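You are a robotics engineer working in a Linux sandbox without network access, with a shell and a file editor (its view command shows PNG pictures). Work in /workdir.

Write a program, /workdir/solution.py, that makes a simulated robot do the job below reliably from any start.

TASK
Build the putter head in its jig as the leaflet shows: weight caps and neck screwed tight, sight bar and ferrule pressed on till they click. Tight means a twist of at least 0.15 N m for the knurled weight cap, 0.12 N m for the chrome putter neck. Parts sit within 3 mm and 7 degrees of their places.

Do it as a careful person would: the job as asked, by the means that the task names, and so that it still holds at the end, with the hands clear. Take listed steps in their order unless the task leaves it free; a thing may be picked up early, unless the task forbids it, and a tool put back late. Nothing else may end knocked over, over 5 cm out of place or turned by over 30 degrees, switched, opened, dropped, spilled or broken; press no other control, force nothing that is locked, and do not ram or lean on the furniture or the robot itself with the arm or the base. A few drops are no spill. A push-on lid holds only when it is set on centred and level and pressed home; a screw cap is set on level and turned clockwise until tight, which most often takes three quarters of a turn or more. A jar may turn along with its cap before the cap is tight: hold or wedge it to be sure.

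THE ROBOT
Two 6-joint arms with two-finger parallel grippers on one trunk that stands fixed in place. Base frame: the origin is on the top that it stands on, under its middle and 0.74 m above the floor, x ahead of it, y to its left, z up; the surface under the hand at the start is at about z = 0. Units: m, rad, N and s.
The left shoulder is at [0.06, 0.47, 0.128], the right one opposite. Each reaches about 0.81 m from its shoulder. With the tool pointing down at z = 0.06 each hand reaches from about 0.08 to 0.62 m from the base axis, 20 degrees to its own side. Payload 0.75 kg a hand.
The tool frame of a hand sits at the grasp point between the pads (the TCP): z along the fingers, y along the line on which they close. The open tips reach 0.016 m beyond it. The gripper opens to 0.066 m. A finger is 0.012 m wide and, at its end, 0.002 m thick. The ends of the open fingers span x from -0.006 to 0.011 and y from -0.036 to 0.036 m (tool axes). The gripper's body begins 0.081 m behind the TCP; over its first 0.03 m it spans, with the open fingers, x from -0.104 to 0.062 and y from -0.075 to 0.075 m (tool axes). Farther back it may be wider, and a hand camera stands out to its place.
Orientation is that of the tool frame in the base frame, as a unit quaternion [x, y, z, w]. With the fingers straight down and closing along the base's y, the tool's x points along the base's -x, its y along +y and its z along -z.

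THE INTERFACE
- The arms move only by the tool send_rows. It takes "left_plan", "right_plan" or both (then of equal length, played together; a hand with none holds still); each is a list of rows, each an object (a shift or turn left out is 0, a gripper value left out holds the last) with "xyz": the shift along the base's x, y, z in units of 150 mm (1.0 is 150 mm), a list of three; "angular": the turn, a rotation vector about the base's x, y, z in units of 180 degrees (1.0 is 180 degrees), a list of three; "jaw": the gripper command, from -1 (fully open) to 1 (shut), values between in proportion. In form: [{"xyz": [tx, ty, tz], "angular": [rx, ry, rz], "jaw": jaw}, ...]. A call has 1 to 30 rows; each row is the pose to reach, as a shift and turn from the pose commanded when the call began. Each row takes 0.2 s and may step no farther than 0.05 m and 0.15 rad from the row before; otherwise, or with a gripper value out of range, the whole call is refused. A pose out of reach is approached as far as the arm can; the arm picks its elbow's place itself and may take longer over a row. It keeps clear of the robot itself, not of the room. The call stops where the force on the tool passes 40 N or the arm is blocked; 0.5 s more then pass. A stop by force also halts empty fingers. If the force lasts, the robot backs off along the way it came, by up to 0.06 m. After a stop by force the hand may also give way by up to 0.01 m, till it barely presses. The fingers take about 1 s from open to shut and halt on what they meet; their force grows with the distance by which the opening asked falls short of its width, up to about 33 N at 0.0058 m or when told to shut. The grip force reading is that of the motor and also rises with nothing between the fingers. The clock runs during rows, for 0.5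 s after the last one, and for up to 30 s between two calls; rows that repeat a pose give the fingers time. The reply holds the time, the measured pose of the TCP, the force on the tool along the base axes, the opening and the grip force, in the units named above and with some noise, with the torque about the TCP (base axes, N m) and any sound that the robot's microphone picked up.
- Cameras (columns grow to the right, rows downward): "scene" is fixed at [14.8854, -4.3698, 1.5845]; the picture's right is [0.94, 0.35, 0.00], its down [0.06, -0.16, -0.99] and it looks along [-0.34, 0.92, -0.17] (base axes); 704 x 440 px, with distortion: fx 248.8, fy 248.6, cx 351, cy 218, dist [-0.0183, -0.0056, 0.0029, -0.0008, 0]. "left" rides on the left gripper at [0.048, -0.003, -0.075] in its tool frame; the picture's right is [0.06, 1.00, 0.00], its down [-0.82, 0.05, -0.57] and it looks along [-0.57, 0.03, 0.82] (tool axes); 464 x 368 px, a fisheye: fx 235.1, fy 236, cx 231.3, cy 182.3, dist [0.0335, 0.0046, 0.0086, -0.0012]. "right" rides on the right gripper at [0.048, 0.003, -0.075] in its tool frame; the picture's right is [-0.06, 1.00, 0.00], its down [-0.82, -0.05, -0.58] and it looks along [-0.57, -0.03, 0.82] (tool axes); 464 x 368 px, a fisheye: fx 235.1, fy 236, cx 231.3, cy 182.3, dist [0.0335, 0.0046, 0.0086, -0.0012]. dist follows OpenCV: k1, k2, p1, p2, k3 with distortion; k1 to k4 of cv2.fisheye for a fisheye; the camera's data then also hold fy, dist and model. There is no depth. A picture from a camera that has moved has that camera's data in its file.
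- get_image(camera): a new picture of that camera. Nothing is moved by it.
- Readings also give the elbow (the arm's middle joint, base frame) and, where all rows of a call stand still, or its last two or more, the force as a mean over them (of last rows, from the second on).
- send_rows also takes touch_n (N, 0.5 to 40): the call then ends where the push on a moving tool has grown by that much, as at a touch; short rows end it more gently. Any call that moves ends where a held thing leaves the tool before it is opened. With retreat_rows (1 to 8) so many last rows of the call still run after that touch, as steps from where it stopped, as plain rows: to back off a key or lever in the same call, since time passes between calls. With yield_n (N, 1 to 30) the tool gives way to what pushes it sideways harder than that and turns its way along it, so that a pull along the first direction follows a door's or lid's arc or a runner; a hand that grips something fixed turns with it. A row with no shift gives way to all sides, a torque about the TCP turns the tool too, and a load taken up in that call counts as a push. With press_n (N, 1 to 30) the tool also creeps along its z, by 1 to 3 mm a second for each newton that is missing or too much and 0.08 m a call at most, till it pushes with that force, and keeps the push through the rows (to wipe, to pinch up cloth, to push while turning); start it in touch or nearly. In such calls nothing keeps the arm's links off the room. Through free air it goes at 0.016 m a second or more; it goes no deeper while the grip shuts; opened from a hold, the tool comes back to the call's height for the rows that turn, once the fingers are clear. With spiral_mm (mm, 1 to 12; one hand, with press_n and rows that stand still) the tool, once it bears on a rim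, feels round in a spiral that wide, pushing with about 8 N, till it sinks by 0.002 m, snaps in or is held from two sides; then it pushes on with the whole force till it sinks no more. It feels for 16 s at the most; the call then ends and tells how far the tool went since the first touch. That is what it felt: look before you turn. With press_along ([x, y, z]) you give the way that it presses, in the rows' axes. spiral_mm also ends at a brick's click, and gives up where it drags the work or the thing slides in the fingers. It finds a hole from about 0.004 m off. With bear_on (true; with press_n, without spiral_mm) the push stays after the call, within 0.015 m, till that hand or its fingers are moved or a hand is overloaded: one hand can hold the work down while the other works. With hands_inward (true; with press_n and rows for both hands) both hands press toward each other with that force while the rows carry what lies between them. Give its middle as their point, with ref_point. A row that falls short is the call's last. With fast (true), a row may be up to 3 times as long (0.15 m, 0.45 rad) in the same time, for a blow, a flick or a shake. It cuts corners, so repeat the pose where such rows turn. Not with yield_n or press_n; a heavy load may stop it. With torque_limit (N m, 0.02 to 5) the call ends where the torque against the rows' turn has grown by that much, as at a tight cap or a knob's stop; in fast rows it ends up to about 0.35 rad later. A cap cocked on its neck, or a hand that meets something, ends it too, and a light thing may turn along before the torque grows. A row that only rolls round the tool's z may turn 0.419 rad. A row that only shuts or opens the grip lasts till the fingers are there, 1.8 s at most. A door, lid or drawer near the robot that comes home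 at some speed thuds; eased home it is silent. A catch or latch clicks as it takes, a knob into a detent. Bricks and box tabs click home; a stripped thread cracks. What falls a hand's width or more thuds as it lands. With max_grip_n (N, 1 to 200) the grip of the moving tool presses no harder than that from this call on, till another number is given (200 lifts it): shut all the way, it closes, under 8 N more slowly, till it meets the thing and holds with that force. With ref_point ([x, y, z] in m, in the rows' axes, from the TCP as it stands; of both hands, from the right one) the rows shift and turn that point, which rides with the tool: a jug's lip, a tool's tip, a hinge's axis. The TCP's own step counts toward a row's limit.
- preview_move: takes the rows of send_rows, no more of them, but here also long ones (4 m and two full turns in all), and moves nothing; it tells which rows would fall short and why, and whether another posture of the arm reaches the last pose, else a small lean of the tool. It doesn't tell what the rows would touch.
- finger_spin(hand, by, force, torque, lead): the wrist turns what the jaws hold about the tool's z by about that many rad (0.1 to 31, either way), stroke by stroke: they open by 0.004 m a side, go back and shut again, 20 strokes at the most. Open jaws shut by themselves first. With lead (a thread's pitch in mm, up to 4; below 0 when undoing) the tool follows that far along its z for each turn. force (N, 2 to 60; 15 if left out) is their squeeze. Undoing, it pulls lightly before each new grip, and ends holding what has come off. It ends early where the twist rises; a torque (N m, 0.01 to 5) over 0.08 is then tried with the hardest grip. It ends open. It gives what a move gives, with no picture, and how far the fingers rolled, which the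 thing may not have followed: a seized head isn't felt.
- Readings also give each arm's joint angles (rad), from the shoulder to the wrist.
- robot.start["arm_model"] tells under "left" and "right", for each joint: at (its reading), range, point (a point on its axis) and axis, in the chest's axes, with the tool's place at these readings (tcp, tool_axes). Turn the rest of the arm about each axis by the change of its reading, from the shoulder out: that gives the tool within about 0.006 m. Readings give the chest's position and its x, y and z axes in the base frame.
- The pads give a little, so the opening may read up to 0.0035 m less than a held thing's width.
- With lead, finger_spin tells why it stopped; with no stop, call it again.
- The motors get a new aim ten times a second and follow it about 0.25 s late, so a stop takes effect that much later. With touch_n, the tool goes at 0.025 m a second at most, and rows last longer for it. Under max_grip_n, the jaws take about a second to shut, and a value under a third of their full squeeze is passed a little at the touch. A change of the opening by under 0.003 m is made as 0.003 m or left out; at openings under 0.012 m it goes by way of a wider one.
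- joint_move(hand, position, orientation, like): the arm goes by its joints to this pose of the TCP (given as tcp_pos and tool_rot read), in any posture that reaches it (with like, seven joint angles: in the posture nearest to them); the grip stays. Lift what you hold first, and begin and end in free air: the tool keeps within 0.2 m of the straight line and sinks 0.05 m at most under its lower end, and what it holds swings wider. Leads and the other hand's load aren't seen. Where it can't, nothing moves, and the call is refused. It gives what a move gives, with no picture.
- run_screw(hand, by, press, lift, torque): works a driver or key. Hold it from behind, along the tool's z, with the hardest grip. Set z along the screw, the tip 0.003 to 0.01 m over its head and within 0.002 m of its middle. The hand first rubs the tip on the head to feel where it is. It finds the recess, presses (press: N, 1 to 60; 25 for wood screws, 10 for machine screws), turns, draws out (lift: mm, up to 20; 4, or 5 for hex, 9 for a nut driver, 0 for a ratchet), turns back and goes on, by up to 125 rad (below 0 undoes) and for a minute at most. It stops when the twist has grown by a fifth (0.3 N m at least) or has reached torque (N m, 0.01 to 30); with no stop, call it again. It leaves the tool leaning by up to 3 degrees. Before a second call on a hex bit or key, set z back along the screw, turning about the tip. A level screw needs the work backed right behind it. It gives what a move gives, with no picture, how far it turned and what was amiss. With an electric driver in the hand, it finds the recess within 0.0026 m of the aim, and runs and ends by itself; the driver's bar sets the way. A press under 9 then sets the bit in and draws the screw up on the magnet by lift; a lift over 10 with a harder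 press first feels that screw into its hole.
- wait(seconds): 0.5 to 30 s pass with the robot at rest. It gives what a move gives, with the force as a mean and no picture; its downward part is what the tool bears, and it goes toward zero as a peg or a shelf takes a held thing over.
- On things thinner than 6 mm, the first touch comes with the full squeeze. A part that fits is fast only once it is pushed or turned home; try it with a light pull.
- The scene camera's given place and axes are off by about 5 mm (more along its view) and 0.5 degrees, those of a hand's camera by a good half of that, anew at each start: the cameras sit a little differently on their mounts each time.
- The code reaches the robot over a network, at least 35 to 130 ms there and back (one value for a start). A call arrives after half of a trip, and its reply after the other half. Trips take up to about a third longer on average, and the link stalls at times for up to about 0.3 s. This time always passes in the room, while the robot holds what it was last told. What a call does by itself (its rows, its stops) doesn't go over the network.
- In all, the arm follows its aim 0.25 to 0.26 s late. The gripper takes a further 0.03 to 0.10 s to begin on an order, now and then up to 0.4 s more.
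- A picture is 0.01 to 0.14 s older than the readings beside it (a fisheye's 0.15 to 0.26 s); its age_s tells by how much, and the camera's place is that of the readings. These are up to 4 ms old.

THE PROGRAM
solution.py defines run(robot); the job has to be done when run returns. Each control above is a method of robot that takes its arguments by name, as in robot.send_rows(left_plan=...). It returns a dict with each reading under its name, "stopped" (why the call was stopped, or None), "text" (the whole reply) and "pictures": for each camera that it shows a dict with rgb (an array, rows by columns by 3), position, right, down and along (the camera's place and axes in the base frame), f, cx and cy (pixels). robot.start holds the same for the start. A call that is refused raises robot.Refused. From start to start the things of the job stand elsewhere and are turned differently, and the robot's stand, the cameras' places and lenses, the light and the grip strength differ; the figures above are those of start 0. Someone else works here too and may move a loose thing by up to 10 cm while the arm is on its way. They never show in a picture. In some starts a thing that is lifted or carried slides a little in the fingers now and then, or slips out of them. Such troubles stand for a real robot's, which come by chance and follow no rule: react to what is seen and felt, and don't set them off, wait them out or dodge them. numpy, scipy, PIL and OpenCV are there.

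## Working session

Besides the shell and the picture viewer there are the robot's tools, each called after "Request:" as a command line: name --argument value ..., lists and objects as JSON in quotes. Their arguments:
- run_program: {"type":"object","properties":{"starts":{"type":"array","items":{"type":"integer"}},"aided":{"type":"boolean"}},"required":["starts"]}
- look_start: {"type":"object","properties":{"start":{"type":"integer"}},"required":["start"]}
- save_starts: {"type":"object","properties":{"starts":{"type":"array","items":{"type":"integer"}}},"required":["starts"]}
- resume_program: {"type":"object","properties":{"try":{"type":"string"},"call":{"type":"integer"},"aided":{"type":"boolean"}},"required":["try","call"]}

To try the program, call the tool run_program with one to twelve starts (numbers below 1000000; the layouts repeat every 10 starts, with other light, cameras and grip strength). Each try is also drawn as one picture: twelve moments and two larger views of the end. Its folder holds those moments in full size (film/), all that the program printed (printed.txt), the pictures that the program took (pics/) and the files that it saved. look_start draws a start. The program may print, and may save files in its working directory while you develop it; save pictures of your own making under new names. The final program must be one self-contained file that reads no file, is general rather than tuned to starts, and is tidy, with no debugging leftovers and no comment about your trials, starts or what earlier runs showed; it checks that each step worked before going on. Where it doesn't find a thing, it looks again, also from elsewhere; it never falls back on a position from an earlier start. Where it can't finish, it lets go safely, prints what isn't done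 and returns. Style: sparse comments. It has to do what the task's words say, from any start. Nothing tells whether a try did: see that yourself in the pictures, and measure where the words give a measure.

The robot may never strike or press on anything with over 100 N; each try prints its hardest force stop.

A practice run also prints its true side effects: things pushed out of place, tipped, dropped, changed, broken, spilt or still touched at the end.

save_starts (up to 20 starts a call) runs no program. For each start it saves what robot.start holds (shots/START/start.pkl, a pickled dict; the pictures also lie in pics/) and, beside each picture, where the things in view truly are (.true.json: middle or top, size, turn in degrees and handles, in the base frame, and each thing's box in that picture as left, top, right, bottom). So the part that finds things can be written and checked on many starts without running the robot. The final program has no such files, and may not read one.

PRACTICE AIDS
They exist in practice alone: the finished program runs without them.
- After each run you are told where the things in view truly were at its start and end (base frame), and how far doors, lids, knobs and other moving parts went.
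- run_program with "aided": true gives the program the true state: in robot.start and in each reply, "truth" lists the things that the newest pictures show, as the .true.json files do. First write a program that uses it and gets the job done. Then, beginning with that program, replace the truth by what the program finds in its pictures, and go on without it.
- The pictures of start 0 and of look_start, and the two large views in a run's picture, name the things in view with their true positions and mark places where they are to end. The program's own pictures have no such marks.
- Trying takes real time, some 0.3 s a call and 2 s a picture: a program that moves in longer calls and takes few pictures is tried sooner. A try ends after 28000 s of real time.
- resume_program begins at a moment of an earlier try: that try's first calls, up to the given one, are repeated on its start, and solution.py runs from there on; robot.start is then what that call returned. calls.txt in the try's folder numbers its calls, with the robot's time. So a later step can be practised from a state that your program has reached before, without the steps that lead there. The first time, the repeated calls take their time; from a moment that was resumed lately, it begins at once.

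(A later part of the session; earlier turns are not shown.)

```bash
cd /workdir && awk '/STEP 0/,/STEP 2/' runs/011_start3/notes.txt | cut -c1-190 | head -90
```

```text
#3 === STEP 0 frame
#3 plan frame right lean 12 cost 3.64 True (307.3 58.1 24.4 y-4.0 t12.0) (275.1 -132.0 38.4 y-0.7 t12.0)
#3 route right 0 4.00 17.90
#5 orient right frame 0.67 [-1.61 -1.38 -2.30 | -0.25 0.02 0.55] global [-1.61 -1.38 -2.30 | -0.25 0.02 0.55]
#5   truth locate frame (321.6 59.1 -0.0 y-94.2 t0.0) true [318.  60.  18.] yaw -94.0 tilt 0, est-true [ 3.6 -0.9 -1. ]
#7 orient right frame 0.71 [-0.07 0.24 0.04 | 0.03 -0.03 -0.05] global [-0.09 0.21 -0.69 | -0.06 -0.05 -0.06]
#7   truth locate frame (321.8 59.0 -0.0 y-94.1 t0.0) true [318.  60.  18.] yaw -94.0 tilt 0, est-true [ 3.8 -1.  -1. ]
#9  steer 0 0 [ 0.13 -0.11 -0.  ] 0.43 [-0.19 -0.01 -0.02]
#10 shut 13.60 [0.04 -0.85 -1.67 | -0.18 0.02 -0.01] [ -4.8 -12.2   2.5]
#11 orient right frame 0.74 [-0.15 0.88 -0.23 | -0.04 0.14 -0.02] global [-0.19 0.98 -0.64 | -0.08 0.10 -0.05]
#11   truth locate frame (321.9 58.7 -0.0 y-94.1 t0.0) true [318.  59.  18.] yaw -94.0 tilt 0, est-true [ 3.9 -0.3 -1. ]
#11  in hand vs plan [-0.57 0.08 -1.86 | -0.23 -0.14 0.01]
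#13 route right 0.01 4.00 20.20
#15 orient right jig 0.60 [-0.12 -0.01 0.37 | -0.02 -0.06 0.04] global [-0.12 -0.01 0.37 | -0.02 -0.06 0.04]
#15 hold frame 0.63 [-0.20 -0.04 -0.22 | 0.06 -0.36 0.03] slid 0.64 [-0.23 -0.07 -0.28 | 0.07 -0.43 0.01] 13.60
#15   truth over frame (288.4 -132.6 44.5 y-90.7 t0.6) true [ 284. -132.   61.] yaw -90.0 tilt 0, est-true [ 4.3 -0.6  0.5]
#17 orient right jig 0.64 [-0.10 -0.20 0.16 | -0.02 -0.00 0.08] global [-0.15 -0.23 0.42 | -0.04 -0.05 0.10]
#17 hold frame 0.56 [0.17 -0.01 0.28 | -0.00 0.33 0.02] slid 0.58 [0.17 -0.00 0.35 | 0.01 0.39 0.02] 13.60
#17   truth over frame (287.6 -131.4 32.7 y-90.6 t0.5) true [ 283. -131.   50.] yaw -90.0 tilt 1, est-true [ 4.7 -0.4 -0.2]
#19 orient right jig 0.61 [0.12 0.16 -0.07 | 0.05 0.10 -0.02] global [0.02 0.00 0.29 | 0.02 0.06 0.04]
#19 hold frame 0.55 [0.05 0.03 -0.01 | -0.01 0.09 -0.00] slid 0.55 [0.04 0.02 -0.04 | -0.01 0.06 -0.01] 13.60
#19   truth over frame (288.9 -132.6 26.5 y-90.7 t0.2) true [ 285. -132.   43.] yaw -91.0 tilt 0, est-true [ 4.  -0.6  0.6]
#21  steer 2 0 [ 0.48 -0.13  0.  ] 0.15 [ 0.01 -0.68  0.  ]
#22 PROBE frame [0.00 0.00 0.00 | 0.00 0.00 0.00] -> [-0.37 -0.41 -3.19 | -0.46 0.64 0.15] [-1.4 -2.8  0.3]
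#23 descended frame 0.57 [2.1 2.9 4.1]
#28 orient right jig 0.64 [-1.96 -0.55 0.14 | 0.16 -0.35 -0.10] global [-1.93 -0.55 0.39 | 0.18 -0.29 -0.07]
#28  frame 0.70 (0.8 4.1 14.0 y-0.4 t0.0)
#28 PROUD frame 0.75 [-0.15 -0.08 0.50 | 0.20 0.13 0.05]
#28   truth free frame (288.7 -131.1 14.5 y-90.8 t0.2) true [ 285. -130.   32.] yaw -90.0 tilt 0, est-true [ 3.6 -1.1 -0.4]
#28 === STEP 1 damper
#28 plan damper right lean 0 cost 1.82 True (379.0 -304.0 32.1 y90.2 t0.0) (254.2 -128.1 51.1 y89.2 t0.0)
#28 route right 0.01 4.00 17.33
#30 orient right peg board 0.85 [-2.03 -1.11 0.33 | 0.03 -0.23 0.27] global [-2.03 -1.11 0.33 | 0.03 -0.23 0.27]
#30 locate damper 0.84 [-0.13 0.07 0.00 | -0.00 0.00 0.05]
#30   truth locate damper (381.5 -306.0 8.0 y-89.9 t0.0) true [ 376. -306.   15.] yaw -90.0 tilt 0, est-true [ 5.5  0.  -0. ]
#32 orient right peg board 0.83 [0.12 0.21 -0.13 | -0.07 0.03 0.00] global [0.12 0.16 0.19 | -0.08 -0.14 -0.00]
#32 locate damper 0.74 [0.31 0.13 -0.00 | 0.00 -0.00 0.00]
#32   truth locate damper (381.6 -306.3 8.0 y-89.9 t0.0) true [ 376. -306.   15.] yaw -90.0 tilt 0, est-true [ 5.6 -0.3 -0. ]
#38  steer 4 1 [-0.23 -0.29 -0.  ] 0.06 [-0.2  -0.1  -0.01]
#39 shut 8.60 [0.22 -0.08 0.09 | 0.11 0.10 0.06] [ 0.3 -0.5  0.7]
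#40 orient right peg board 0.74 [0.09 0.04 0.10 | -0.05 -0.09 0.16] global [0.18 0.11 0.28 | -0.12 -0.22 0.16]
#40 locate damper 0.56 [0.03 0.38 -0.00 | 0.00 -0.00 0.12]
#40   truth locate damper (382.0 -306.4 8.0 y-89.8 t0.0) true [ 377. -306.   15.] yaw -90.0 tilt 0, est-true [ 5.  -0.4 -0. ]
#40  in hand vs plan [0.02 -0.07 0.18 | 0.01 0.07 0.11]
#42 route right 0.06 1.76 18.29
#44 orient right jig 0.64 [0.97 -1.24 -0.07 | 0.09 -0.03 0.15] global [0.97 -1.24 -0.07 | 0.09 -0.03 0.15]
#44  frame 0.72 (0.7 5.0 14.0 y-0.1 t0.0)
#44 hold damper 0.36 [-0.05 0.04 0.43 | 0.01 0.40 -0.06] slid 0.62 [-1.63 0.07 2.66 | 0.03 -2.02 -0.08] 8.60
#44   truth over damper (254.5 -129.1 51.0 y-90.2 t2.2) true [ 249. -130.   60.] yaw -90.0 tilt 0, est-true [ 5.5  0.6 -2. ]
#46 orient right jig 0.78 [-0.34 -0.01 -0.02 | 0.10 -0.15 -0.06] global [0.48 -0.97 -0.09 | 0.19 -0.17 0.06]
#46  frame 0.75 (0.6 5.1 14.0 y-0.1 t0.0)
#46 hold damper 0.74 [-0.03 0.05 -0.18 | 0.01 -0.11 -0.02] slid 0.74 [-0.05 0.06 -0.16 | 0.02 -0.18 -0.05] 8.60
#46   truth over damper (255.7 -131.4 43.4 y-90.8 t0.6) true [ 251. -132.   52.] yaw -91.0 tilt 2, est-true [ 4.7  0.6 -1.6]
#48 orient right jig 0.76 [0.22 0.14 0.12 | 0.00 -0.05 0.01] global [0.64 -0.66 0.05 | 0.18 -0.20 0.06]
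#48  frame 0.72 (0.6 5.2 14.0 y-0.1 t0.0)
#48 hold damper 0.76 [0.03 -0.08 -0.06 | -0.00 -0.09 -0.01] slid 0.75 [0.05 -0.08 -0.10 | -0.01 -0.07 -0.01] 8.60
#48   truth over damper (255.3 -129.5 37.3 y-90.5 t0.3) true [ 250. -130.   46.] yaw -91.0 tilt 2, est-true [ 5.3  0.5 -1.7]
#48  steer 0 0 [ 0.02  0.15 -0.03] 0.33 [ 0.27 -0.03 -0.05]
#49 PROBE damper [0.00 0.00 0.00 | 0.00 0.00 0.00] -> [-0.00 -1.00 -3.49 | -0.75 0.18 0.10] [-0.2 -2.1  3.7]
#50 descended damper 5.84 [2.4 4.4 1.2]
#55 orient right jig 0.78 [0.18 0.21 0.06 | 0.02 0.07 -0.26] global [0.68 -0.41 0.10 | 0.18 -0.12 -0.21]
#55  frame 0.66 (0.6 5.0 14.0 y-0.1 t0.0)
#55 PROUD damper 0.00 [0.00 0.00 0.00 | 0.00 0.00 0.00]
#55   truth free damper (254.8 -130.1 20.0 y-90.5 t0.0) true [ 250. -131.   27.] yaw -90.0 tilt 0, est-true [4.8 0.9 0. ]
#55 TROUBLE damper Lost("the damper isn't seen in its place")
#58 route right 0 23.10 43.10
#60 orient right jig 0.75 [0.68 0.21 0.02 | -0.08 0.28 0.06] global [1.37 -0.22 0.24 | 0.09 0.17 -0.12]
#60   spot damper (0, 0) (254.8 -129.6 33.7 y-90.3 t0.0) 0.43 0.37
#60   spot damper (0, 0) (254.8 -129.7 33.7 y89.7 t0.0) 0.41 0.36
#60   spot damper (0, 0) (254.8 -129.6 33.7 y-90.2 t0.0) 0.43 0.37
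#60   spot damper (90, 0) (265.2 -130.1 38.5 y-90.2 t90.0) 0.39 0.25
#60   spot damper (90, 0) (251.1 -133.1 38.5 y-90.3 t90.0) 0.40 0.25
#60   spot damper (90, 0) (259.8 -130.0 38.5 y89.8 t90.0) 0.40 0.26
#60 find damper 0.37 (254.8 -129.6 33.7 y-90.3 t0.0) frame
#60   truth find damper (254.8 -129.6 33.7 y-90.3 t0.0) true [ 250. -131.   27.] yaw -90.0 tilt 0, est-true [ 4.8  1.4 13.7]
#60 plan damper right lean 0 cost 1.58 True (254.8 -126.9 57.9 y89.7 t0.0) (254.9 -127.6 51.2 y89.6 t0.0)
#60 route right 0 16.86 36.86
#62 orient right jig 0.77 [0.05 -0.45 0.11 | 0.05 0.11 0.02] global [1.10 -0.70 0.32 | 0.12 0.27 -0.09]
#62 locate damper 0.37 [1.37 -0.13 -0.00 | 0.00 0.00 0.03]
#62   truth locate damper (254.7 -129.5 33.7 y-90.3 t0.0) true [ 250. -131.   27.] yaw -90.0 tilt 0, est-true [ 4.7  1.5 13.7]
#62 TROUBLE damper Lost("the damper isn't where it was")
#65 route right 0 23.75 43.75
#67 orient right jig 0.76 [0.22 0.32 0.11 | -0.07 -0.03 0.06] global [1.27 -0.31 0.46 | 0.04 0.23 -0.02]
#67   spot damper (0, 0) (254.8 -129.6 33.7 y-90.4 t0.0) 0.42 0.36
#67   spot damper (0, 0) (255.4 -129.6 33.7 y92.2 t0.0) 0.40 0.35
#67   spot damper (0, 0) (254.8 -134.2 33.7 y-90.5 t0.0) 0.42 0.35
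#67   spot damper (90, 0) (251.1 -133.2 38.5 y-89.8 t90.0) 0.40 0.25
#67   spot damper (90, 0) (265.1 -133.2 38.5 y-89.8 t90.0) 0.41 0.26
#67   spot damper (90, 0) (251.1 -133.3 38.5 y-89.7 t90.0) 0.40 0.25
#67 find damper 0.00 (254.7 -129.5 40.7 y0.0 t0.0) None
```

```bash
cd /workdir && awk '/STEP 7/,/STEP 9/' runs/011_start7/notes.txt | grep -vE "route|orient| frame 0" | cut -c1-250 | head -70
```

```text
#1498 === STEP 7 weight cap
#1498 plan weight cap right lean 0 cost 1.01 True (314.8 -287.0 27.2 y43.2 t0.0) (317.5 -170.0 53.2 y59.5 t0.0)
#1500 locate weight cap 0.70 [0.05 -0.15 0.00 | -0.00 0.00 -0.10]
#1500   truth locate weight cap (314.7 -287.1 8.0 y133.1 t0.0) true [ 315. -286.   14.] yaw -76.0 tilt 0, est-true [-0.3 -1.1 -0.6]
#1502 locate weight cap 0.63 [0.08 0.11 0.00 | -0.00 -0.00 -0.03]
#1502   truth locate weight cap (314.9 -287.1 8.0 y133.0 t0.0) true [ 315. -286.   14.] yaw -76.0 tilt 0, est-true [-0.1 -1.1 -0.6]
#1509  steer 5 0 [0.41 0.11 0.  ] -0.55 [-0.13  0.01  0.37]
#1510 shut 21.90 [-0.30 -0.08 -0.35 | 0.11 0.02 -0.38] [-1.9 -1.7  0.2]
#1511 locate weight cap 0.57 [-0.18 0.52 0.00 | 0.00 -0.00 0.15]
#1511   truth locate weight cap (315.4 -286.8 8.0 y133.2 t0.0) true [ 315. -286.   14.] yaw -75.0 tilt 0, est-true [ 0.4 -0.8 -0.6]
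#1511  in hand vs plan [-1.05 -0.28 -0.30 | 0.05 -0.05 -0.42]
#1515 hold weight cap 0.59 [0.00 -0.03 0.04 | -0.00 -0.01 0.00] slid 0.61 [0.25 0.01 -0.45 | 0.01 0.02 -0.00] 21.90
#1515   truth over weight cap (318.3 -169.4 61.4 y149.4 t0.5) true [ 317. -169.   67.] yaw -59.0 tilt 0, est-true [ 1.2 -0.4 -0.2]
#1517 hold weight cap 0.62 [0.00 0.10 0.06 | 0.01 -0.01 -0.00] slid 0.63 [0.15 0.15 -0.23 | 0.03 0.00 0.00] 21.90
#1517   truth over weight cap (318.0 -170.4 49.0 y149.5 t0.1) true [ 317. -170.   54.] yaw -59.0 tilt 0, est-true [ 1.  -0.3  0.4]
#1519 hold weight cap 0.63 [0.00 0.00 0.03 | 0.00 -0.01 -0.00] slid 0.63 [0.13 0.04 -0.22 | 0.01 -0.01 0.00] 21.90
#1519   truth over weight cap (317.8 -170.6 42.4 y149.5 t0.2) true [ 317. -170.   48.] yaw -59.0 tilt 0, est-true [ 0.8 -0.6 -0.2]
#1526  steer 7 1 [0.23 0.2  0.  ] -0.07 [ 0.02 -0.35  0.27]
#1527 PROBE weight cap [0.00 0.00 0.00 | 0.00 0.00 0.00] -> [-0.19 -0.88 -3.26 | -0.34 0.52 -0.24] [-0.7 -0.5  2.3]
#1528 descended weight cap 2.79 [ 1.6  1.6 11.9]
#1530 REPLY finger_spin None | fingers rolled: 11.17 / strokes: 9
#1530 spin (317.1 -171.1 53.0 y-97.6 t0.3) 35.10 [ 0.04 -0.07  0.08]
#1531 REPLY finger_spin None | fingers rolled: 2.321 / strokes: 4
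#1531 spin (318.6 -170.2 42.2 y-108.3 t1.1) 65.90 [0.01 0.04 0.04]
#1532 REPLY finger_spin the grip shut on nothing | fingers rolled: 3.473 / strokes: 4 / stopped: the grip shut on nothing
#1532 spin (326.4 -171.9 38.4 y-113.8 t1.8) 39.40 [-0.03  0.05 -0.01]
#1537 PROUD weight cap 0.68 [0.07 0.11 0.51 | -0.05 0.00 0.00]
#1537   truth free weight cap (317.4 -170.3 34.5 y149.3 t0.1) true [ 317. -169.   40.] yaw 48.0 tilt 0, est-true [ 0.4 -1.3 -0.1]
#1537 === STEP 8 weight cap
#1537 plan weight cap right lean 0 cost 1.01 True (328.6 -345.4 27.2 y13.2 t0.0) (318.3 -92.2 53.2 y59.3 t0.0)
#1540 locate weight cap 0.67 [-0.01 -0.04 0.00 | -0.00 -0.00 0.06]
#1540   truth locate weight cap (328.5 -345.4 8.0 y103.2 t0.0) true [ 330. -344.   14.] yaw -77.0 tilt 0, est-true [-1.5 -1.4 -0.6]
#1542 locate weight cap 0.64 [0.01 -0.10 0.00 | 0.00 -0.00 -0.11]
#1542   truth locate weight cap (328.5 -345.4 8.0 y103.1 t0.0) true [ 330. -344.   14.] yaw -77.0 tilt 0, est-true [-1.5 -1.4 -0.6]
#1544  steer 0 0 [0.25 0.18 0.  ] -0.95 [-0.1   0.34  0.27]
#1545 shut 23.00 [-0.61 -0.28 -1.50 | 0.06 -0.24 -0.36] [1.5 1.2 5.5]
#1546 locate weight cap 0.53 [0.43 0.05 -0.00 | -0.00 0.00 0.25]
#1546   truth locate weight cap (328.7 -345.8 8.0 y103.4 t0.0) true [ 330. -344.   14.] yaw -77.0 tilt 0, est-true [-1.3 -1.8 -0.6]
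#1546  in hand vs plan [-0.95 -0.18 -1.54 | -0.06 0.20 -0.60]
#1550 hold weight cap 0.55 [0.00 -0.04 0.25 | -0.00 -0.00 0.00] slid 0.54 [0.01 -0.03 0.25 | 0.00 0.00 -0.00] 23.00
#1550   truth over weight cap (314.6 -90.9 62.1 y149.6 t0.5) true [314. -90.  67.] yaw -30.0 tilt 0, est-true [ 0.6 -0.9  0.5]
#1552 hold weight cap 0.64 [-0.00 0.04 0.04 | 0.00 0.00 -0.00] slid 0.64 [-0.09 0.04 0.19 | -0.00 -0.02 0.00] 23.00
#1552   truth over weight cap (319.3 -93.0 48.4 y149.3 t0.2) true [319. -92.  54.] yaw -30.0 tilt 1, est-true [ 0.3 -1.  -0.2]
#1554 hold weight cap 0.62 [-0.00 0.01 -0.07 | -0.00 -0.01 -0.00] slid 0.62 [-0.13 0.02 0.19 | -0.01 -0.04 0.00] 23.00
#1554   truth over weight cap (319.7 -92.6 42.8 y149.2 t0.2) true [319. -92.  48.] yaw -30.0 tilt 0, est-true [ 0.7 -0.6  0.2]
#1562  steer 8 2 [-0.03  0.36  0.  ] -0.82 [-0.02 -0.75  0.35]
#1563 PROBE weight cap [0.00 0.00 0.00 | 0.00 0.00 0.00] -> [-0.09 -0.11 -3.53 | -0.18 0.90 -0.72] [-4.1 -3.9  1.8]
#1564 descended weight cap 3.26 [0.9 2.4 9.1]
#1566 REPLY finger_spin None | fingers rolled: 7.749 / strokes: 6
#1566 spin (322.3 -90.6 41.4 y-119.8 t1.4) 65.60 [-0.06  0.09  0.06]
#1567 REPLY finger_spin the grip shut on nothing | fingers rolled: 1.641 / strokes: 2 / stopped: the grip shut on nothing
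#1567 spin (325.7 -88.8 37.4 y-84.2 t1.1) 39.40 [-0.03 -0.05 -0.11]
#1572 PROUD weight cap 0.74 [-0.16 -0.04 1.18 | 0.02 -0.05 -0.00]
#1572   truth free weight cap (318.6 -92.1 35.2 y149.3 t0.1) true [317. -91.  42.] yaw -158.0 tilt 0, est-true [ 1.6 -1.1 -1.4]
#1572 === STEP 9 crown plate
```

```bash
cd /workdir && grep -h -A1 "REPLY finger_spin" runs/011_start*/notes.txt | cut -c1-260 | head -50; grep -h "REPLY" runs/011_start*/notes.txt | grep -v finger_spin | sed 's/^#[0-9]* //; s/[-0-9.]\+/N/g' | sort | uniq -c | sort -rn | cut -c1-260 | head -20
```

```text
#573 REPLY finger_spin the twist at the wrist rose to the torque asked for | fingers rolled: 2.967 / strokes: 4 / stopped: the twist at the wrist rose to the torque asked for
#573 spin (319.6 -167.3 41.2 y-127.3 t0.1) 66.00 [ 0.09 -0.03  0.55]
--
#608 REPLY finger_spin the arm has no room for the strokes | fingers rolled: 4.084 / strokes: 6 / stopped: the arm has no room for the strokes
#608 spin (317.4 -88.7 55.5 y-121.8 t1.0) 22.00 [0.06 0.01 0.22]
--
#1030 REPLY finger_spin None | fingers rolled: 2.827 / strokes: 5
#1030 spin (253.4 -174.8 62.8 y-120.7 t0.4) 66.00 [-0.02  0.1   0.47]
#1031 REPLY finger_spin the grip shut on nothing | fingers rolled: 0.0 / strokes: 0 / stopped: the grip shut on nothing
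#1031 spin (247.0 -173.8 51.8 y-120.9 t1.3) 26.00 [0.18 0.03 0.2 ]
--
#1247 REPLY finger_spin None | fingers rolled: 2.129 / strokes: 4
#1247 spin (270.9 -164.4 46.5 y-66.7 t0.2) 65.90 [-0.07  0.06  0.02]
#1248 REPLY finger_spin the grip shut on nothing | fingers rolled: 0.541 / strokes: 2 / stopped: the grip shut on nothing
#1248 spin (277.0 -164.7 35.6 y-64.5 t0.4) 39.20 [-0.03  0.1   0.04]
--
#3854 REPLY finger_spin the grip shut on nothing | fingers rolled: 2.443 / strokes: 2 / stopped: the grip shut on nothing
#3854 spin (201.8 -168.6 64.8 y92.2 t1.6) 0.00 [-0.1   0.   -0.04]
--
#480 REPLY finger_spin None | fingers rolled: 6.999 / strokes: 6
#480 spin (317.4 -168.2 54.2 y-97.7 t0.6) 66.00 [ 0.07 -0.06  0.05]
#481 REPLY finger_spin the grip shut on nothing | fingers rolled: 1.379 / strokes: 2 / stopped: the grip shut on nothing
#481 spin (311.7 -154.2 55.0 y-65.4 t1.3) 0.00 [-0.03  0.11 -0.03]
--
#505 REPLY finger_spin None | fingers rolled: 3.334 / strokes: 5
#505 spin (316.1 -90.6 42.1 y-117.1 t11.9) 66.00 [ 0.09 -0.05  0.08]
#506 REPLY finger_spin the arm has no room for the strokes | fingers rolled: 0.052 / strokes: 3 / stopped: the arm has no room for the strokes
#506 spin (316.0 -93.8 41.5 y-117.6 t12.3) 23.30 [ 0.04 -0.11  0.02]
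--
#971 REPLY finger_spin None | fingers rolled: 2.827 / strokes: 4
#971 spin (322.6 -171.2 39.0 y-127.9 t1.5) 65.90 [-0.08  0.01  0.06]
#972 REPLY finger_spin the jaws are shut, and hold nothing | fingers rolled: 0.0 / strokes: 0 / stopped: the jaws are shut, and hold nothing
#972 spin (325.4 -174.6 39.0 y-128.5 t1.6) 32.20 [ 0.   -0.05 -0.11]
--
#1017 REPLY finger_spin None | fingers rolled: 4.346 / strokes: 6
#1017 spin (323.1 -91.3 48.4 y-92.9 t1.1) 65.80 [-0.08  0.02  0.07]
#1018 REPLY finger_spin None | fingers rolled: 4.189 / strokes: 5
#1018 spin (323.3 -89.0 52.1 y-92.7 t1.4) 65.90 [-0.01  0.06  0.08]
#1019 REPLY finger_spin the grip shut on nothing | fingers rolled: 0.017 / strokes: 1 / stopped: the grip shut on nothing
#1019 spin (330.4 -93.2 39.1 y-123.4 t2.8) 38.60 [-0.09 -0.05 -0.09]
--
#2489 REPLY finger_spin None | fingers rolled: 7.034 / strokes: 5
#2489 spin (256.8 -174.6 58.2 y-74.0 t2.0) 65.90 [-0.06  0.09  0.1 ]
#2490 REPLY finger_spin the twist at the wrist rose to the torque asked for | fingers rolled: 3.595 / strokes: 4 / stopped: the twist at the wrist rose to the torque asked for
#2490 spin (259.0 -175.1 51.3 y-3.5 t1.8) 65.60 [-0.01  0.05  0.08]
--
#2532 REPLY finger_spin None | fingers rolled: 3.857 / strokes: 5
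#2532 spin (258.9 -174.6 66.5 y-121.9 t8.9) 65.80 [-0.1   0.01 -0.04]
#2533 REPLY finger_spin None | fingers rolled: 0.035 / strokes: 2
#2533 spin (260.0 -175.6 61.2 y-117.5 t9.3) 65.90 [-0.09  0.01 -0.03]
    266 REPLY send_rows stopped in row N (right hand): the force on the tool passed its limit at N N (the readings are from after the stop); the commanded pose is now the measured one | stopped in row N (right hand): the force on the tool passed its limit at N
     11 REPLY send_rows None | heard: snap
      3 REPLY send_rows stopped in row N (right hand): the force on the tool passed its limit at N N (the readings are from after the stop); the commanded pose is now the measured one | heard: pop / stopped in row N (right hand): the force on the tool passed i
      2 REPLY send_rows stopped in row N (right hand): the held thing left the tool; the commanded pose is now the measured one | stopped in row N (right hand): the held thing left the tool; the commanded pose is now the measured one
      1 REPLY send_rows stopped in row N (left hand): the held thing left the tool; the commanded pose is now the measured one | stopped in row N (left hand): the held thing left the tool; the commanded pose is now the measured one
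      1 REPLY send_rows None | heard: pop
```

```bash
cd /workdir && for s in 2 3 5 8; do echo "--- $s"; awk '/STEP 3/,/STEP 5/' runs/011_start$s/notes.txt | grep -E "PROBE|descended|push|PROUD|truth free|TROUBLE|STEP" | cut -c1-170 | head -16; done
```

```text
--- 2
#281 === STEP 3 brass ring
#305 PROBE brass ring [0.00 0.00 0.00 | 0.00 0.00 0.00] -> [-0.20 -0.03 -4.34 | -0.74 0.44 -0.08] [-0.9 -0.8  2.1]
#306 descended brass ring -0.37 [1.  0.9 5.4]
#311 PROUD brass ring 0.58 [0.07 0.01 2.87 | 0.02 0.02 0.00]
#311   truth free brass ring (270.9 -164.7 20.9 y120.1 t0.0) true [ 266. -169.   22.] yaw -82.0 tilt 0, est-true [4.9 4.3 2.9]
#311 TROUBLE brass ring Failed("the brass ring isn't home")
#335 PROBE brass ring [0.00 0.00 0.00 | 0.00 0.00 0.00] -> [1.32 1.78 2.81 | 0.09 -0.20 0.60] [-3.4 -4.4 14.3]
#341 PROBE brass ring [1.15 0.65 0.00 | 0.00 0.00 0.00] -> [1.67 1.66 2.45 | -0.20 0.00 0.44] [-2.  -3.6 13.9]
#347 PROBE brass ring [-1.15 -0.65 0.00 | 0.00 0.00 0.00] -> [0.64 0.14 2.12 | -0.18 0.00 -0.17] [-4.3 -6.1 12.6]
#360 PROBE brass ring [0.01 1.32 0.00 | 0.00 0.00 0.00] -> [-0.29 0.59 -4.33 | -0.90 0.32 0.03] [-0.8 -1.7  2.4]
#361 descended brass ring 0.25 [1.5 1.4 8.6]
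#366 PROUD brass ring 0.61 [-0.10 0.07 5.17 | -0.03 -0.02 -0.00]
#366   truth free brass ring (270.4 -165.1 23.2 y119.7 t0.0) true [ 267. -169.   22.] yaw -83.0 tilt 0, est-true [3.4 3.9 5.2]
#366 TROUBLE brass ring Failed("the brass ring isn't home")
#393 PROBE brass ring [0.00 0.00 0.00 | 0.00 0.00 0.00] -> [-0.59 -0.14 -4.29 | -0.32 0.86 0.10] [-1.8 -1.   0.9]
#394 descended brass ring -0.06 [ 0.4  0.9 10.4]
--- 3
#243 === STEP 3 brass ring
#264 PROBE brass ring [0.00 0.00 0.00 | 0.00 0.00 0.00] -> [-0.09 -0.68 -1.91 | -0.62 0.45 0.16] [-3.6 -2.5  6.1]
#272 PROBE brass ring [1.14 0.66 0.00 | 0.00 0.00 0.00] -> [0.71 0.08 -4.57 | -0.66 0.48 0.15] [-1.9 -3.4  1. ]
#273 descended brass ring -1.04 [0.6 0.6 1.7]
#278 PROUD brass ring 0.53 [-0.02 -0.00 3.83 | 0.02 0.02 -0.00]
#278   truth free brass ring (318.5 -167.6 21.8 y120.1 t0.0) true [ 316. -170.   22.] yaw -81.0 tilt 0, est-true [2.5 2.4 3.8]
#278 TROUBLE brass ring Failed("the brass ring isn't home")
#299 PROBE brass ring [0.00 0.00 0.00 | 0.00 0.00 0.00] -> [-0.40 -0.06 -2.12 | -0.43 0.55 0.16] [-3.2 -4.5  5. ]
#308 PROBE brass ring [1.14 0.66 0.00 | 0.00 0.00 0.00] -> [0.71 0.28 -2.78 | -0.77 0.56 0.51] [-1.5 -1.1  3.3]
#309 descended brass ring -1.09 [1.7 1.1 3.1]
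#314 PROUD brass ring 0.53 [-0.01 0.02 4.31 | 0.01 0.01 -0.00]
#314   truth free brass ring (318.1 -167.7 22.3 y119.9 t0.0) true [ 316. -170.   22.] yaw -83.0 tilt 0, est-true [2.1 2.3 4.3]
#314 TROUBLE brass ring Failed("the brass ring isn't home")
#338 PROBE brass ring [0.00 0.00 0.00 | 0.00 0.00 0.00] -> [-0.16 -0.25 -1.78 | -0.45 0.34 0.15] [-0.8 -1.9  6.7]
#343 PROBE brass ring [1.14 0.66 0.00 | 0.00 0.00 0.00] -> [0.50 -0.06 -1.88 | -0.42 0.18 -0.18] [-1.8 -2.1  6.6]
#349 PROBE brass ring [-1.14 -0.66 0.00 | 0.00 0.00 0.00] -> [-1.06 0.16 -2.20 | -0.38 0.38 -0.20] [-0.3  0.5  6.9]
--- 5
#107 === STEP 3 brass ring
#129 PROBE brass ring [0.00 0.00 0.00 | 0.00 0.00 0.00] -> [-0.36 0.08 -2.42 | -0.54 0.40 -0.20] [-1.9 -3.2  2.2]
#130 descended brass ring -1.43 [0.9 0.3 1.9]
#135 PROUD brass ring 0.48 [-0.06 -0.03 3.54 | 0.01 -0.00 -0.00]
#135   truth free brass ring (323.9 -168.7 21.5 y119.2 t0.0) true [ 316. -169.   22.] yaw -90.0 tilt 0, est-true [7.9 0.3 3.5]
#135 TROUBLE brass ring Failed("the brass ring isn't home")
#162 PROBE brass ring [0.00 0.00 0.00 | 0.00 0.00 0.00] -> [-0.24 -0.63 -4.91 | -0.94 0.71 0.31] [-1.2 -0.8  1.5]
#163 descended brass ring -0.28 [ 2.3  1.  10.6]
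#168 PROUD brass ring 0.47 [0.03 0.02 1.55 | 0.00 0.01 0.00]
#168   truth free brass ring (323.8 -169.0 19.5 y119.0 t0.0) true [ 316. -170.   22.] yaw -88.0 tilt 0, est-true [7.8 1.  1.5]
#168 TROUBLE brass ring Failed("the brass ring isn't home")
#192 PROBE brass ring [0.00 0.00 0.00 | 0.00 0.00 0.00] -> [-0.99 -0.13 -4.90 | -0.47 0.65 -0.05] [-1.6 -1.4  2.1]
#193 descended brass ring 1.69 [ 1.5 -0.6 12. ]
#194  push 4 [ 323.38 -169.38   19.7 ] [-2.4 -1.4  9.2] 23.00
#195  push 8 [ 323.37 -169.38   19.69] [ 0.3  0.9 18.9] 23.00
#207 PROBE brass ring [1.15 0.65 0.00 | 0.00 0.00 0.00] -> [1.71 1.37 1.86 | 0.37 -0.44 0.04] [-3.1 -3.9 11.2]
--- 8
#329 === STEP 3 brass ring
#358 PROBE brass ring [0.00 0.00 0.00 | 0.00 0.00 0.00] -> [0.46 -0.19 -3.62 | -0.47 0.06 0.28] [0.6 1.5 2.7]
#359 descended brass ring 0.48 [-0.4  1.   9. ]
#364 PROUD brass ring 0.47 [0.08 0.06 -0.04 | -0.01 0.03 0.00]
#364   truth free brass ring (320.5 -169.6 18.0 y119.7 t0.0) true [ 318. -169.   22.] yaw -60.0 tilt 0, est-true [ 2.5 -0.6 -0. ]
#364 === STEP 4 brass ring
#382 PROBE brass ring [0.00 0.00 0.00 | 0.00 0.00 0.00] -> [-0.20 -0.91 -5.91 | -0.76 0.40 0.19] [-1.9 -4.   0.9]
#383 descended brass ring -0.97 [0.6 0.6 5.7]
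#388 PROUD brass ring 0.65 [0.08 -0.03 3.32 | 0.01 0.01 0.00]
#388   truth free brass ring (320.6 -92.3 21.3 y59.6 t0.0) true [316. -91.  22.] yaw -149.0 tilt 0, est-true [ 4.6 -1.3  3.3]
#388 TROUBLE brass ring Failed("the brass ring isn't home")
#411 PROBE brass ring [0.00 0.00 0.00 | 0.00 0.00 0.00] -> [0.69 0.55 1.62 | 0.54 -0.07 0.04] [-3.5 -5.2  7.8]
#422 PROBE brass ring [1.14 -0.67 0.00 | 0.00 0.00 0.00] -> [1.50 -0.44 1.43 | -0.07 0.09 -0.07] [-3.  -3.9  7.4]
#431 PROBE brass ring [-1.14 0.67 0.00 | 0.00 0.00 0.00] -> [-1.72 -0.25 -4.87 | -0.16 0.73 -0.38] [-2.5 -2.9  1.6]
#432 descended brass ring 1.35 [ 3.5  2.3 10.6]
#433  push 4 [319.93 -93.75  19.27] [-1.6 -2.1  6.4] 23.10
```

```bash
cd /workdir && python3 tools/snaps.py 11:2 311r,311,366r,366 4 3 160 40 310 200 && cp view/a.png view/b.png && python3 tools/snaps.py 11:3 278r,278,314r,314 4 3 160 40 310 200 && python3 - <<'E'
import cv2,numpy as np
cv2.imwrite('view/a.png',np.vstack([cv2.imread('view/b.png'),cv2.imread('view/a.png')]))
E
```

```text
(no output)
```

View /workdir/view/a.png

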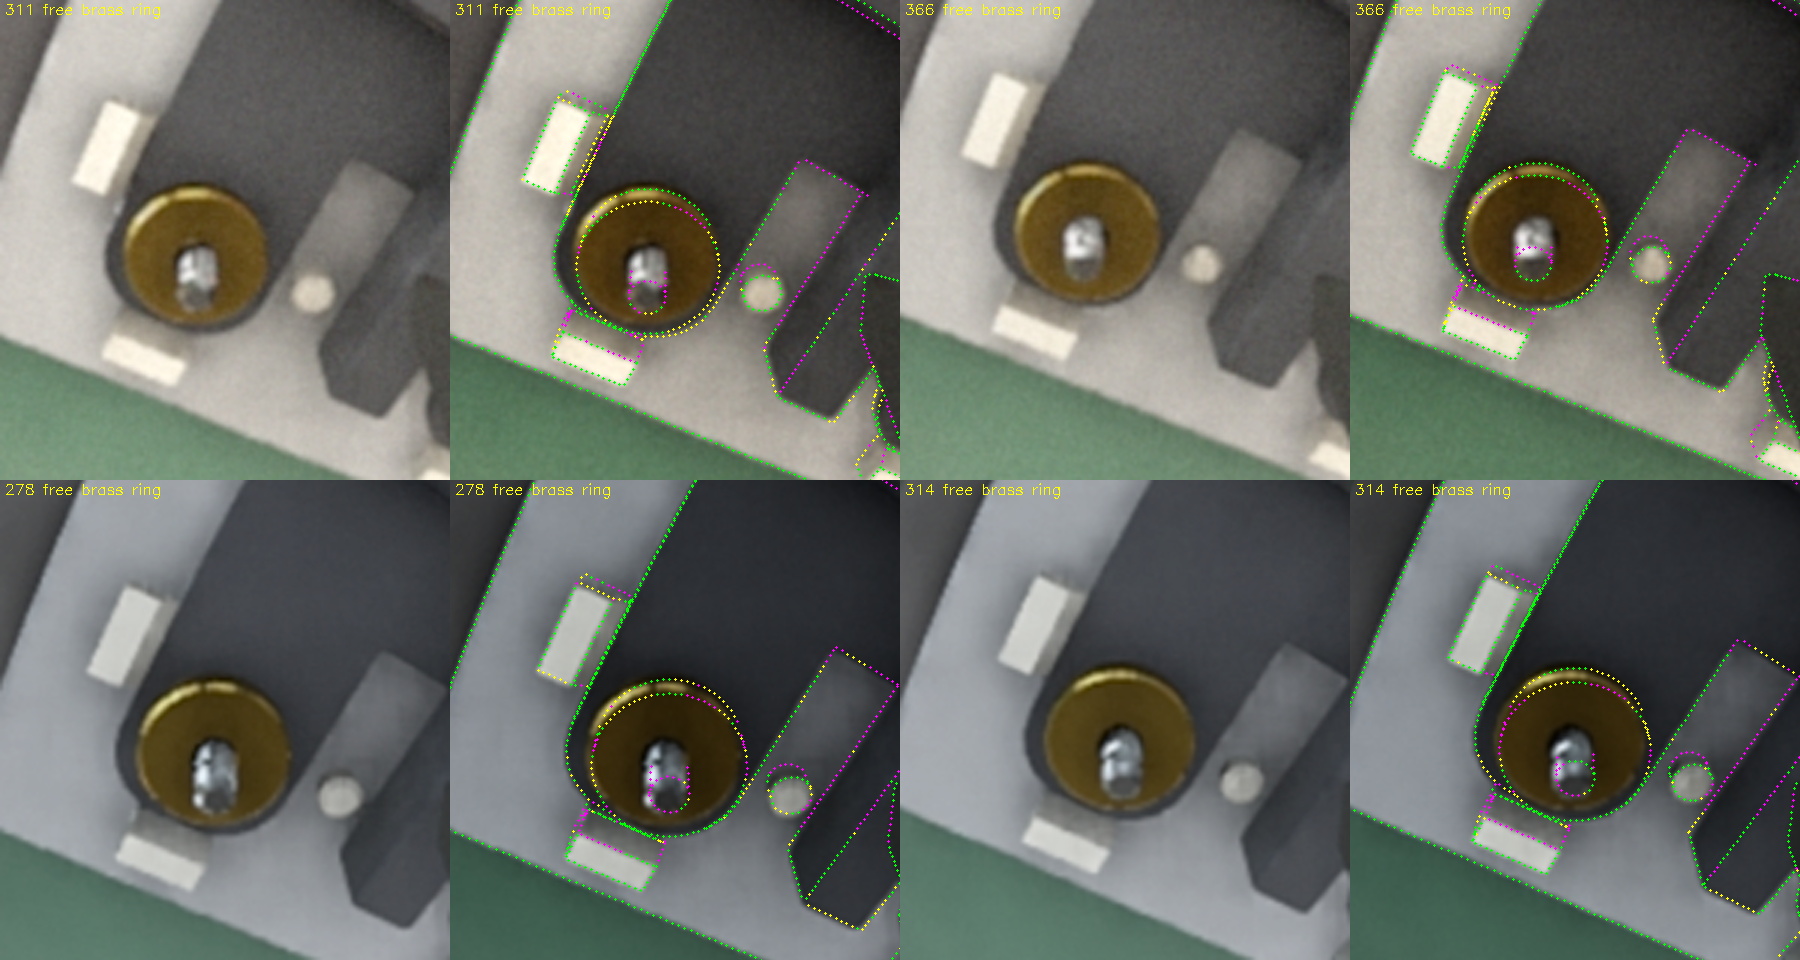

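```bash
cd /workdir && for s in 1 7; do echo "--- $s"; awk '/STEP 9/,/STEP 11/' runs/011_start$s/notes.txt | grep -E "plan |PROBE|descended|push|PROUD|truth free|TROUBLE|STEP|REPLY|set down|hand vs" | cut -c1-170 | head -32; done
```

```text
--- 1
#612 === STEP 9 crown plate
#612 plan crown plate left lean 0 cost 5.83 False (248.3 198.1 33.5 y-8.1 t0.0) (251.7 59.9 17.1 y0.6 t0.0)
#624  in hand vs plan [-0.56 -0.11 -1.52 | 0.02 0.57 -0.40]
#630 set down [-0.81 0.37 0.89 | -0.24 -0.14 -0.04]
#633 plan crown plate right lean 0 cost 1.48 True (250.9 60.3 17.1 y0.6 t0.0) (279.4 -127.8 51.2 y0.5 t0.0)
#646  in hand vs plan [0.20 -0.04 -0.41 | 0.10 -0.01 -0.04]
#660 PROBE crown plate [0.00 0.00 0.00 | 0.00 0.00 0.00] -> [-0.42 -0.99 -3.79 | -0.96 0.69 -0.01] [-1.8 -2.4  0.8]
#666 PROBE crown plate [-0.43 -0.98 0.00 | 0.00 0.00 0.00] -> [-0.72 -0.98 -4.08 | -0.80 0.48 0.05] [-1.  -1.3  4.7]
#667 descended crown plate 1.79 [3.6 6.1 3.7]
#668  push 4 [ 252.33 -129.29   35.72] [ 0.4  1.2 10.3] 33.00
#669  push 8 [ 252.42 -129.4    35.37] [-1.6  0.8 16.6] 33.00
#674 PROUD crown plate 0.74 [-0.04 -0.03 0.55 | -0.04 -0.05 0.01]
#674   truth free crown plate (252.6 -128.6 34.5 y-89.5 t0.1) true [ 285. -131.   38.] yaw -90.0 tilt 0, est-true [2.7 2.7 0.7]
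#674 === STEP 10 sight bar
#674 plan sight bar right lean 0 cost 1.66 True (374.4 -468.1 29.2 y83.3 t0.0) (300.7 -128.1 60.4 y0.5 t0.0)
#683  in hand vs plan [0.27 -0.08 -0.92 | 0.22 0.02 0.21]
#697 PROBE sight bar [0.00 0.00 0.00 | 0.00 0.00 0.00] -> [0.02 0.46 -0.24 | -0.84 0.12 -0.02] [-3.7 -4.9  6.1]
#706 REPLY send_rows None | heard: snap
#706 PROBE sight bar [-0.01 0.72 0.00 | 0.00 0.00 0.00] -> [0.32 1.46 -1.25 | -0.17 -0.18 -0.01] [-4.7 -5.4  8. ]
#714 PROBE sight bar [0.01 -0.72 0.00 | 0.00 0.00 0.00] -> [-0.17 0.22 -1.06 | -1.01 0.15 0.07] [-2.2 -2.6  4.6]
#723 PROBE sight bar [-0.63 0.35 0.00 | 0.00 0.00 0.00] -> [-0.39 0.49 -1.27 | -0.43 0.25 -0.06] [-2.8 -5.   5.2]
#730 PROBE sight bar [0.63 -0.35 0.00 | 0.00 0.00 0.00] -> [-0.22 -0.15 -1.32 | -0.96 0.21 0.11] [-2.8 -2.7  6.1]
#735 PROBE sight bar [-0.62 -0.37 0.00 | 0.00 0.00 0.00] -> [-0.68 -0.12 -1.03 | 0.03 0.15 0.23] [-2.8 -3.3  3.9]
#753 PROBE sight bar [0.62 0.37 0.00 | 0.00 0.00 0.00] -> [0.79 1.24 -1.04 | -0.31 -0.21 0.12] [-4.6 -4.7  6. ]
#762 PROBE sight bar [-0.02 1.44 0.00 | 0.00 0.00 0.00] -> [0.70 1.64 -0.88 | -0.50 0.09 0.13] [-3.3 -1.8  6.7]
#771 PROBE sight bar [0.02 -1.44 0.00 | 0.00 0.00 0.00] -> [0.14 -0.52 -0.93 | -0.33 -0.09 0.15] [-4.  -3.   3.4]
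#787 PROBE sight bar [-0.65 1.08 0.00 | 0.00 0.00 0.00] -> [-0.50 1.13 -1.37 | -0.33 0.68 -0.19] [-4.  -5.1  6.2]
#804 PROBE sight bar [0.65 -1.08 0.00 | 0.00 0.00 0.00] -> [0.50 -0.37 -1.45 | -0.40 -0.11 0.29] [-6.2 -2.5  5.3]
#820 PROBE sight bar [0.61 1.10 0.00 | 0.00 0.00 0.00] -> [0.42 1.47 -0.95 | -0.21 -0.03 0.27] [-8.6 -7.5  4.4]
#834 PROBE sight bar [-0.61 -1.10 0.00 | 0.00 0.00 0.00] -> [-1.25 -0.31 -1.17 | -0.43 -0.18 0.30] [-7.2 -3.7  3.6]
#843 PROBE sight bar [-1.26 -0.02 0.00 | 0.00 0.00 0.00] -> [-1.11 0.06 -1.12 | -0.72 0.09 0.20] [-9.7 -6.2  4.5]
#860 PROBE sight bar [1.26 0.02 0.00 | 0.00 0.00 0.00] -> [0.45 0.74 0.82 | -0.52 -0.44 -0.03] [-14.1  -9.8  11.2]
--- 7
#1572 === STEP 9 crown plate
#1572 plan crown plate left lean 0 cost 6.06 False (224.2 218.2 33.5 y-2.9 t0.0) (211.7 60.1 17.1 y-0.6 t0.0)
#1584  in hand vs plan [-0.04 0.04 0.03 | -0.07 0.13 -0.01]
#1590 set down [-0.28 -0.08 0.40 | -0.16 -0.18 -0.05]
#1593 plan crown plate right lean 0 cost 1.56 True (211.4 60.0 17.1 y-0.6 t0.0) (278.2 -130.5 51.2 y-0.5 t0.0)
#1603  in hand vs plan [-0.47 -0.22 -1.20 | -0.05 -0.10 -0.28]
#1615 PROBE crown plate [0.00 0.00 0.00 | 0.00 0.00 0.00] -> [-1.11 -0.74 -6.05 | -1.22 0.66 -0.06] [-2.2 -3.3  1.4]
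#1618 PROBE crown plate [-1.15 -0.73 -0.00 | 0.00 0.00 0.00] -> [-1.23 -0.85 -3.71 | -0.62 0.37 -0.13] [-3.5 -4.   3.5]
#1619 descended crown plate 1.59 [ 2.7  2.5 12.8]
#1620  push 4 [ 251.1  -129.93   35.8 ] [0.  0.2 9.9] 32.90
#1621  push 8 [ 250.87 -129.71   35.64] [-2.1 -0.8 17. ] 32.90
#1627 PROBE crown plate [1.20 -0.01 0.00 | 0.00 0.00 0.00] -> [1.92 0.10 -2.54 | -0.55 -0.64 -0.10] [-2.8 -4.3  5.3]
#1640 PROBE crown plate [-1.20 0.01 0.00 | 0.00 0.00 0.00] -> [-1.80 0.17 -2.90 | -0.49 0.52 -0.19] [-2.8 -3.7  5.8]
#1646 PROBE crown plate [-1.95 0.17 -0.00 | 0.00 0.00 0.00] -> [-1.30 -0.23 -3.21 | -1.25 0.66 0.15] [-1.2 -2.6  8.8]
#1647 descended crown plate 1.76 [2.2 3.4 5.2]
#1648  push 4 [ 250.89 -129.2    35.89] [-0.6 -0.3  8.6] 32.90
#1649  push 8 [ 251.07 -129.47   33.72] [-0.5  0.  18.6] 32.90
#1654 PROUD crown plate 0.66 [-0.22 -0.02 0.69 | 0.20 0.03 -0.01]
#1654   truth free crown plate (251.8 -129.6 34.7 y-90.5 t0.2) true [ 286. -129.   38.] yaw -90.0 tilt 0, est-true [ 0.8 -0.9  1. ]
#1654 === STEP 10 sight bar
#1654 plan sight bar right lean 0 cost 1.97 True (404.7 -406.4 29.2 y103.3 t0.0) (299.6 -130.1 60.4 y-0.5 t0.0)
#1664  in hand vs plan [0.59 -0.27 -0.05 | 0.97 0.23 0.06]
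#1679 PROBE sight bar [0.00 0.00 0.00 | 0.00 0.00 0.00] -> [-0.39 0.51 -0.28 | -0.24 0.39 -0.22] [-2.9 -5.3  7. ]
#1684 PROBE sight bar [0.01 0.72 0.00 | 0.00 0.00 0.00] -> [-0.37 0.83 -0.57 | -0.59 0.66 -0.21] [-4.  -5.8  7.9]
#1689 PROBE sight bar [-0.01 -0.72 0.00 | 0.00 0.00 0.00] -> [-0.19 0.34 -0.36 | 0.11 0.26 0.09] [-3.1 -3.8  7.1]
#1693 PROBE sight bar [-0.62 0.37 0.00 | 0.00 0.00 0.00] -> [-0.44 0.56 -0.68 | -0.12 0.76 -0.14] [-3.3 -4.2  6.3]
#1699 PROBE sight bar [0.62 -0.37 0.00 | 0.00 0.00 0.00] -> [1.44 -0.32 -0.89 | -0.20 0.13 0.16] [-3.9 -5.6  6.9]
#1706 PROBE sight bar [-0.63 -0.35 0.00 | 0.00 0.00 0.00] -> [-0.25 -0.75 -0.73 | -0.76 0.64 0.34] [-1.8 -2.4  6.8]
#1717 PROBE sight bar [0.63 0.35 0.00 | 0.00 0.00 0.00] -> [0.58 0.18 -0.71 | 0.19 0.26 0.16] [-2.1 -3.2  6. ]
#1724 PROBE sight bar [0.01 1.44 0.00 | 0.00 0.00 0.00] -> [1.01 2.45 0.29 | -0.01 0.31 0.11] [-4.8 -5.5  8. ]
#1739 PROBE sight bar [-0.01 -1.44 0.00 | 0.00 0.00 0.00] -> [0.70 -1.32 -0.93 | -0.38 -0.11 0.01] [-1.3 -0.5  5.4]
#1745 PROBE sight bar [-0.62 1.10 0.00 | 0.00 0.00 0.00] -> [-0.25 1.67 -0.61 | -0.20 0.10 -0.05] [-1.4 -2.9  7.5]
```

```bash
cd /workdir && for s in 1 2 3 5 7 8; do echo "--- $s"; grep -n -B1 -A1 -E "heard: (snap|pop)" runs/011_start$s/notes.txt | grep -v "^--" | cut -d'#' -f2- | cut -c1-140 | head -18; done
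```

```text
--- 1
705  steer 6 1 [-0.3   0.06 -0.05] 0.10 [ 0.26  0.29 -0.09]
706 REPLY send_rows None | heard: snap
706 PROBE sight bar [-0.01 0.72 0.00 | 0.00 0.00 0.00] -> [0.32 1.46 -1.25 | -0.17 -0.18 -0.01] [-4.7 -5.4  8. ]
1074  push 6 [ 253.95 -170.88   77.  ] [-0.6  0.1 15.6] 12.50
1075 REPLY send_rows None | heard: snap
1075  push 12 [ 253.75 -171.29   70.03] [ 1.5  4.6 18.6] 11.70
--- 2
--- 3
--- 5
2248  steer 4 1 [0.11 0.02 0.02] -0.62 [ 0.14 -0.28  0.04]
2249 REPLY send_rows None | heard: snap
2249 PROBE sight bar [-0.01 0.72 0.00 | 0.00 0.00 0.00] -> [-0.19 0.59 -1.88 | -0.53 0.57 -0.04] [-2.5 -4.5  6.5]
2343  steer 7 2 [-0.21  0.31 -0.11] 1.10 [-0.03 -0.32 -0.21]
2344 REPLY send_rows None | heard: pop
2344 PROBE sight bar [-0.64 1.09 0.00 | 0.00 0.00 0.00] -> [0.38 1.27 0.32 | 0.17 0.25 0.13] [-4.1 -5.5  8.9]
2345 REPLY send_rows None | heard: snap
2357  steer 11 2 [ 0.39 -0.18 -0.13] 1.19 [ 1.14 -0.38 -0.24]
2612  push 6 [ 256.46 -173.95   83.08] [ 1.3  1.1 15.1] 12.50
2613 REPLY send_rows None | heard: snap
2613  push 12 [ 256.39 -174.12   81.85] [ 0.9  0.9 28.9] 12.50
--- 7
3317  push 6 [ 251.47 -174.53   85.48] [-0.3 -1.  14.4] 12.40
3318 REPLY send_rows None | heard: snap
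3318  push 12 [ 250.97 -175.06   84.16] [ 0.5  1.6 22.2] 12.40
--- 8
2163 PROBE sight bar [-0.63 -1.09 0.00 | 0.00 0.00 0.00] -> [-0.64 1.25 -1.80 | 0.08 0.17 0.21] [-0.6 -0.3  4.6]
2164 REPLY send_rows None | heard: snap
2164 descended sight bar 0.73 [ 2.4  2.1 10.4]
2167  push 18 [ 298.47 -129.51   39.18] [-0.5  1.7 39.5] 8.80
2168 REPLY send_rows stopped in row 2 (right hand): the force on the tool passed its limit at 49 N (the readings are from after the stop); t
2173  steer 3 2 [ 0.   -0.14 -0.15] -0.99 [ 0.34 -0.23 -0.28]
2175 descended sight bar 1.35 [1.9 3.8 7.4]
2176 REPLY send_rows None | heard: snap
2176  push 6 [ 298.74 -130.08   39.81] [ 1.9  2.1 14. ] 8.80
2177  push 12 [ 298.8  -130.18   39.5 ] [ 2.1  3.  29.5] 8.80
2178 REPLY send_rows stopped in row 4 (right hand): the force on the tool passed its limit at 43 N (the readings are from after the stop); t
2182  steer 2 1 [ 0.29  0.13 -0.01] -1.07 [ 0.02  0.47 -0.01]
2184 descended sight bar 1.15 [ 2.1  1.6 10. ]
2185 REPLY send_rows None | heard: snap
2185  push 6 [ 299.76 -129.99   39.8 ] [-2.5 -3.2 12.7] 8.80
2186  push 12 [ 299.59 -129.88   39.72] [-0.2 -1.9 26.9] 8.80
2187 REPLY send_rows stopped in row 4 (right hand): the force on the tool passed its limit at 43 N (the readings are from after the stop); t
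2189 TROUBLE sight bar Failed("the sight bar doesn't go into its place")
```

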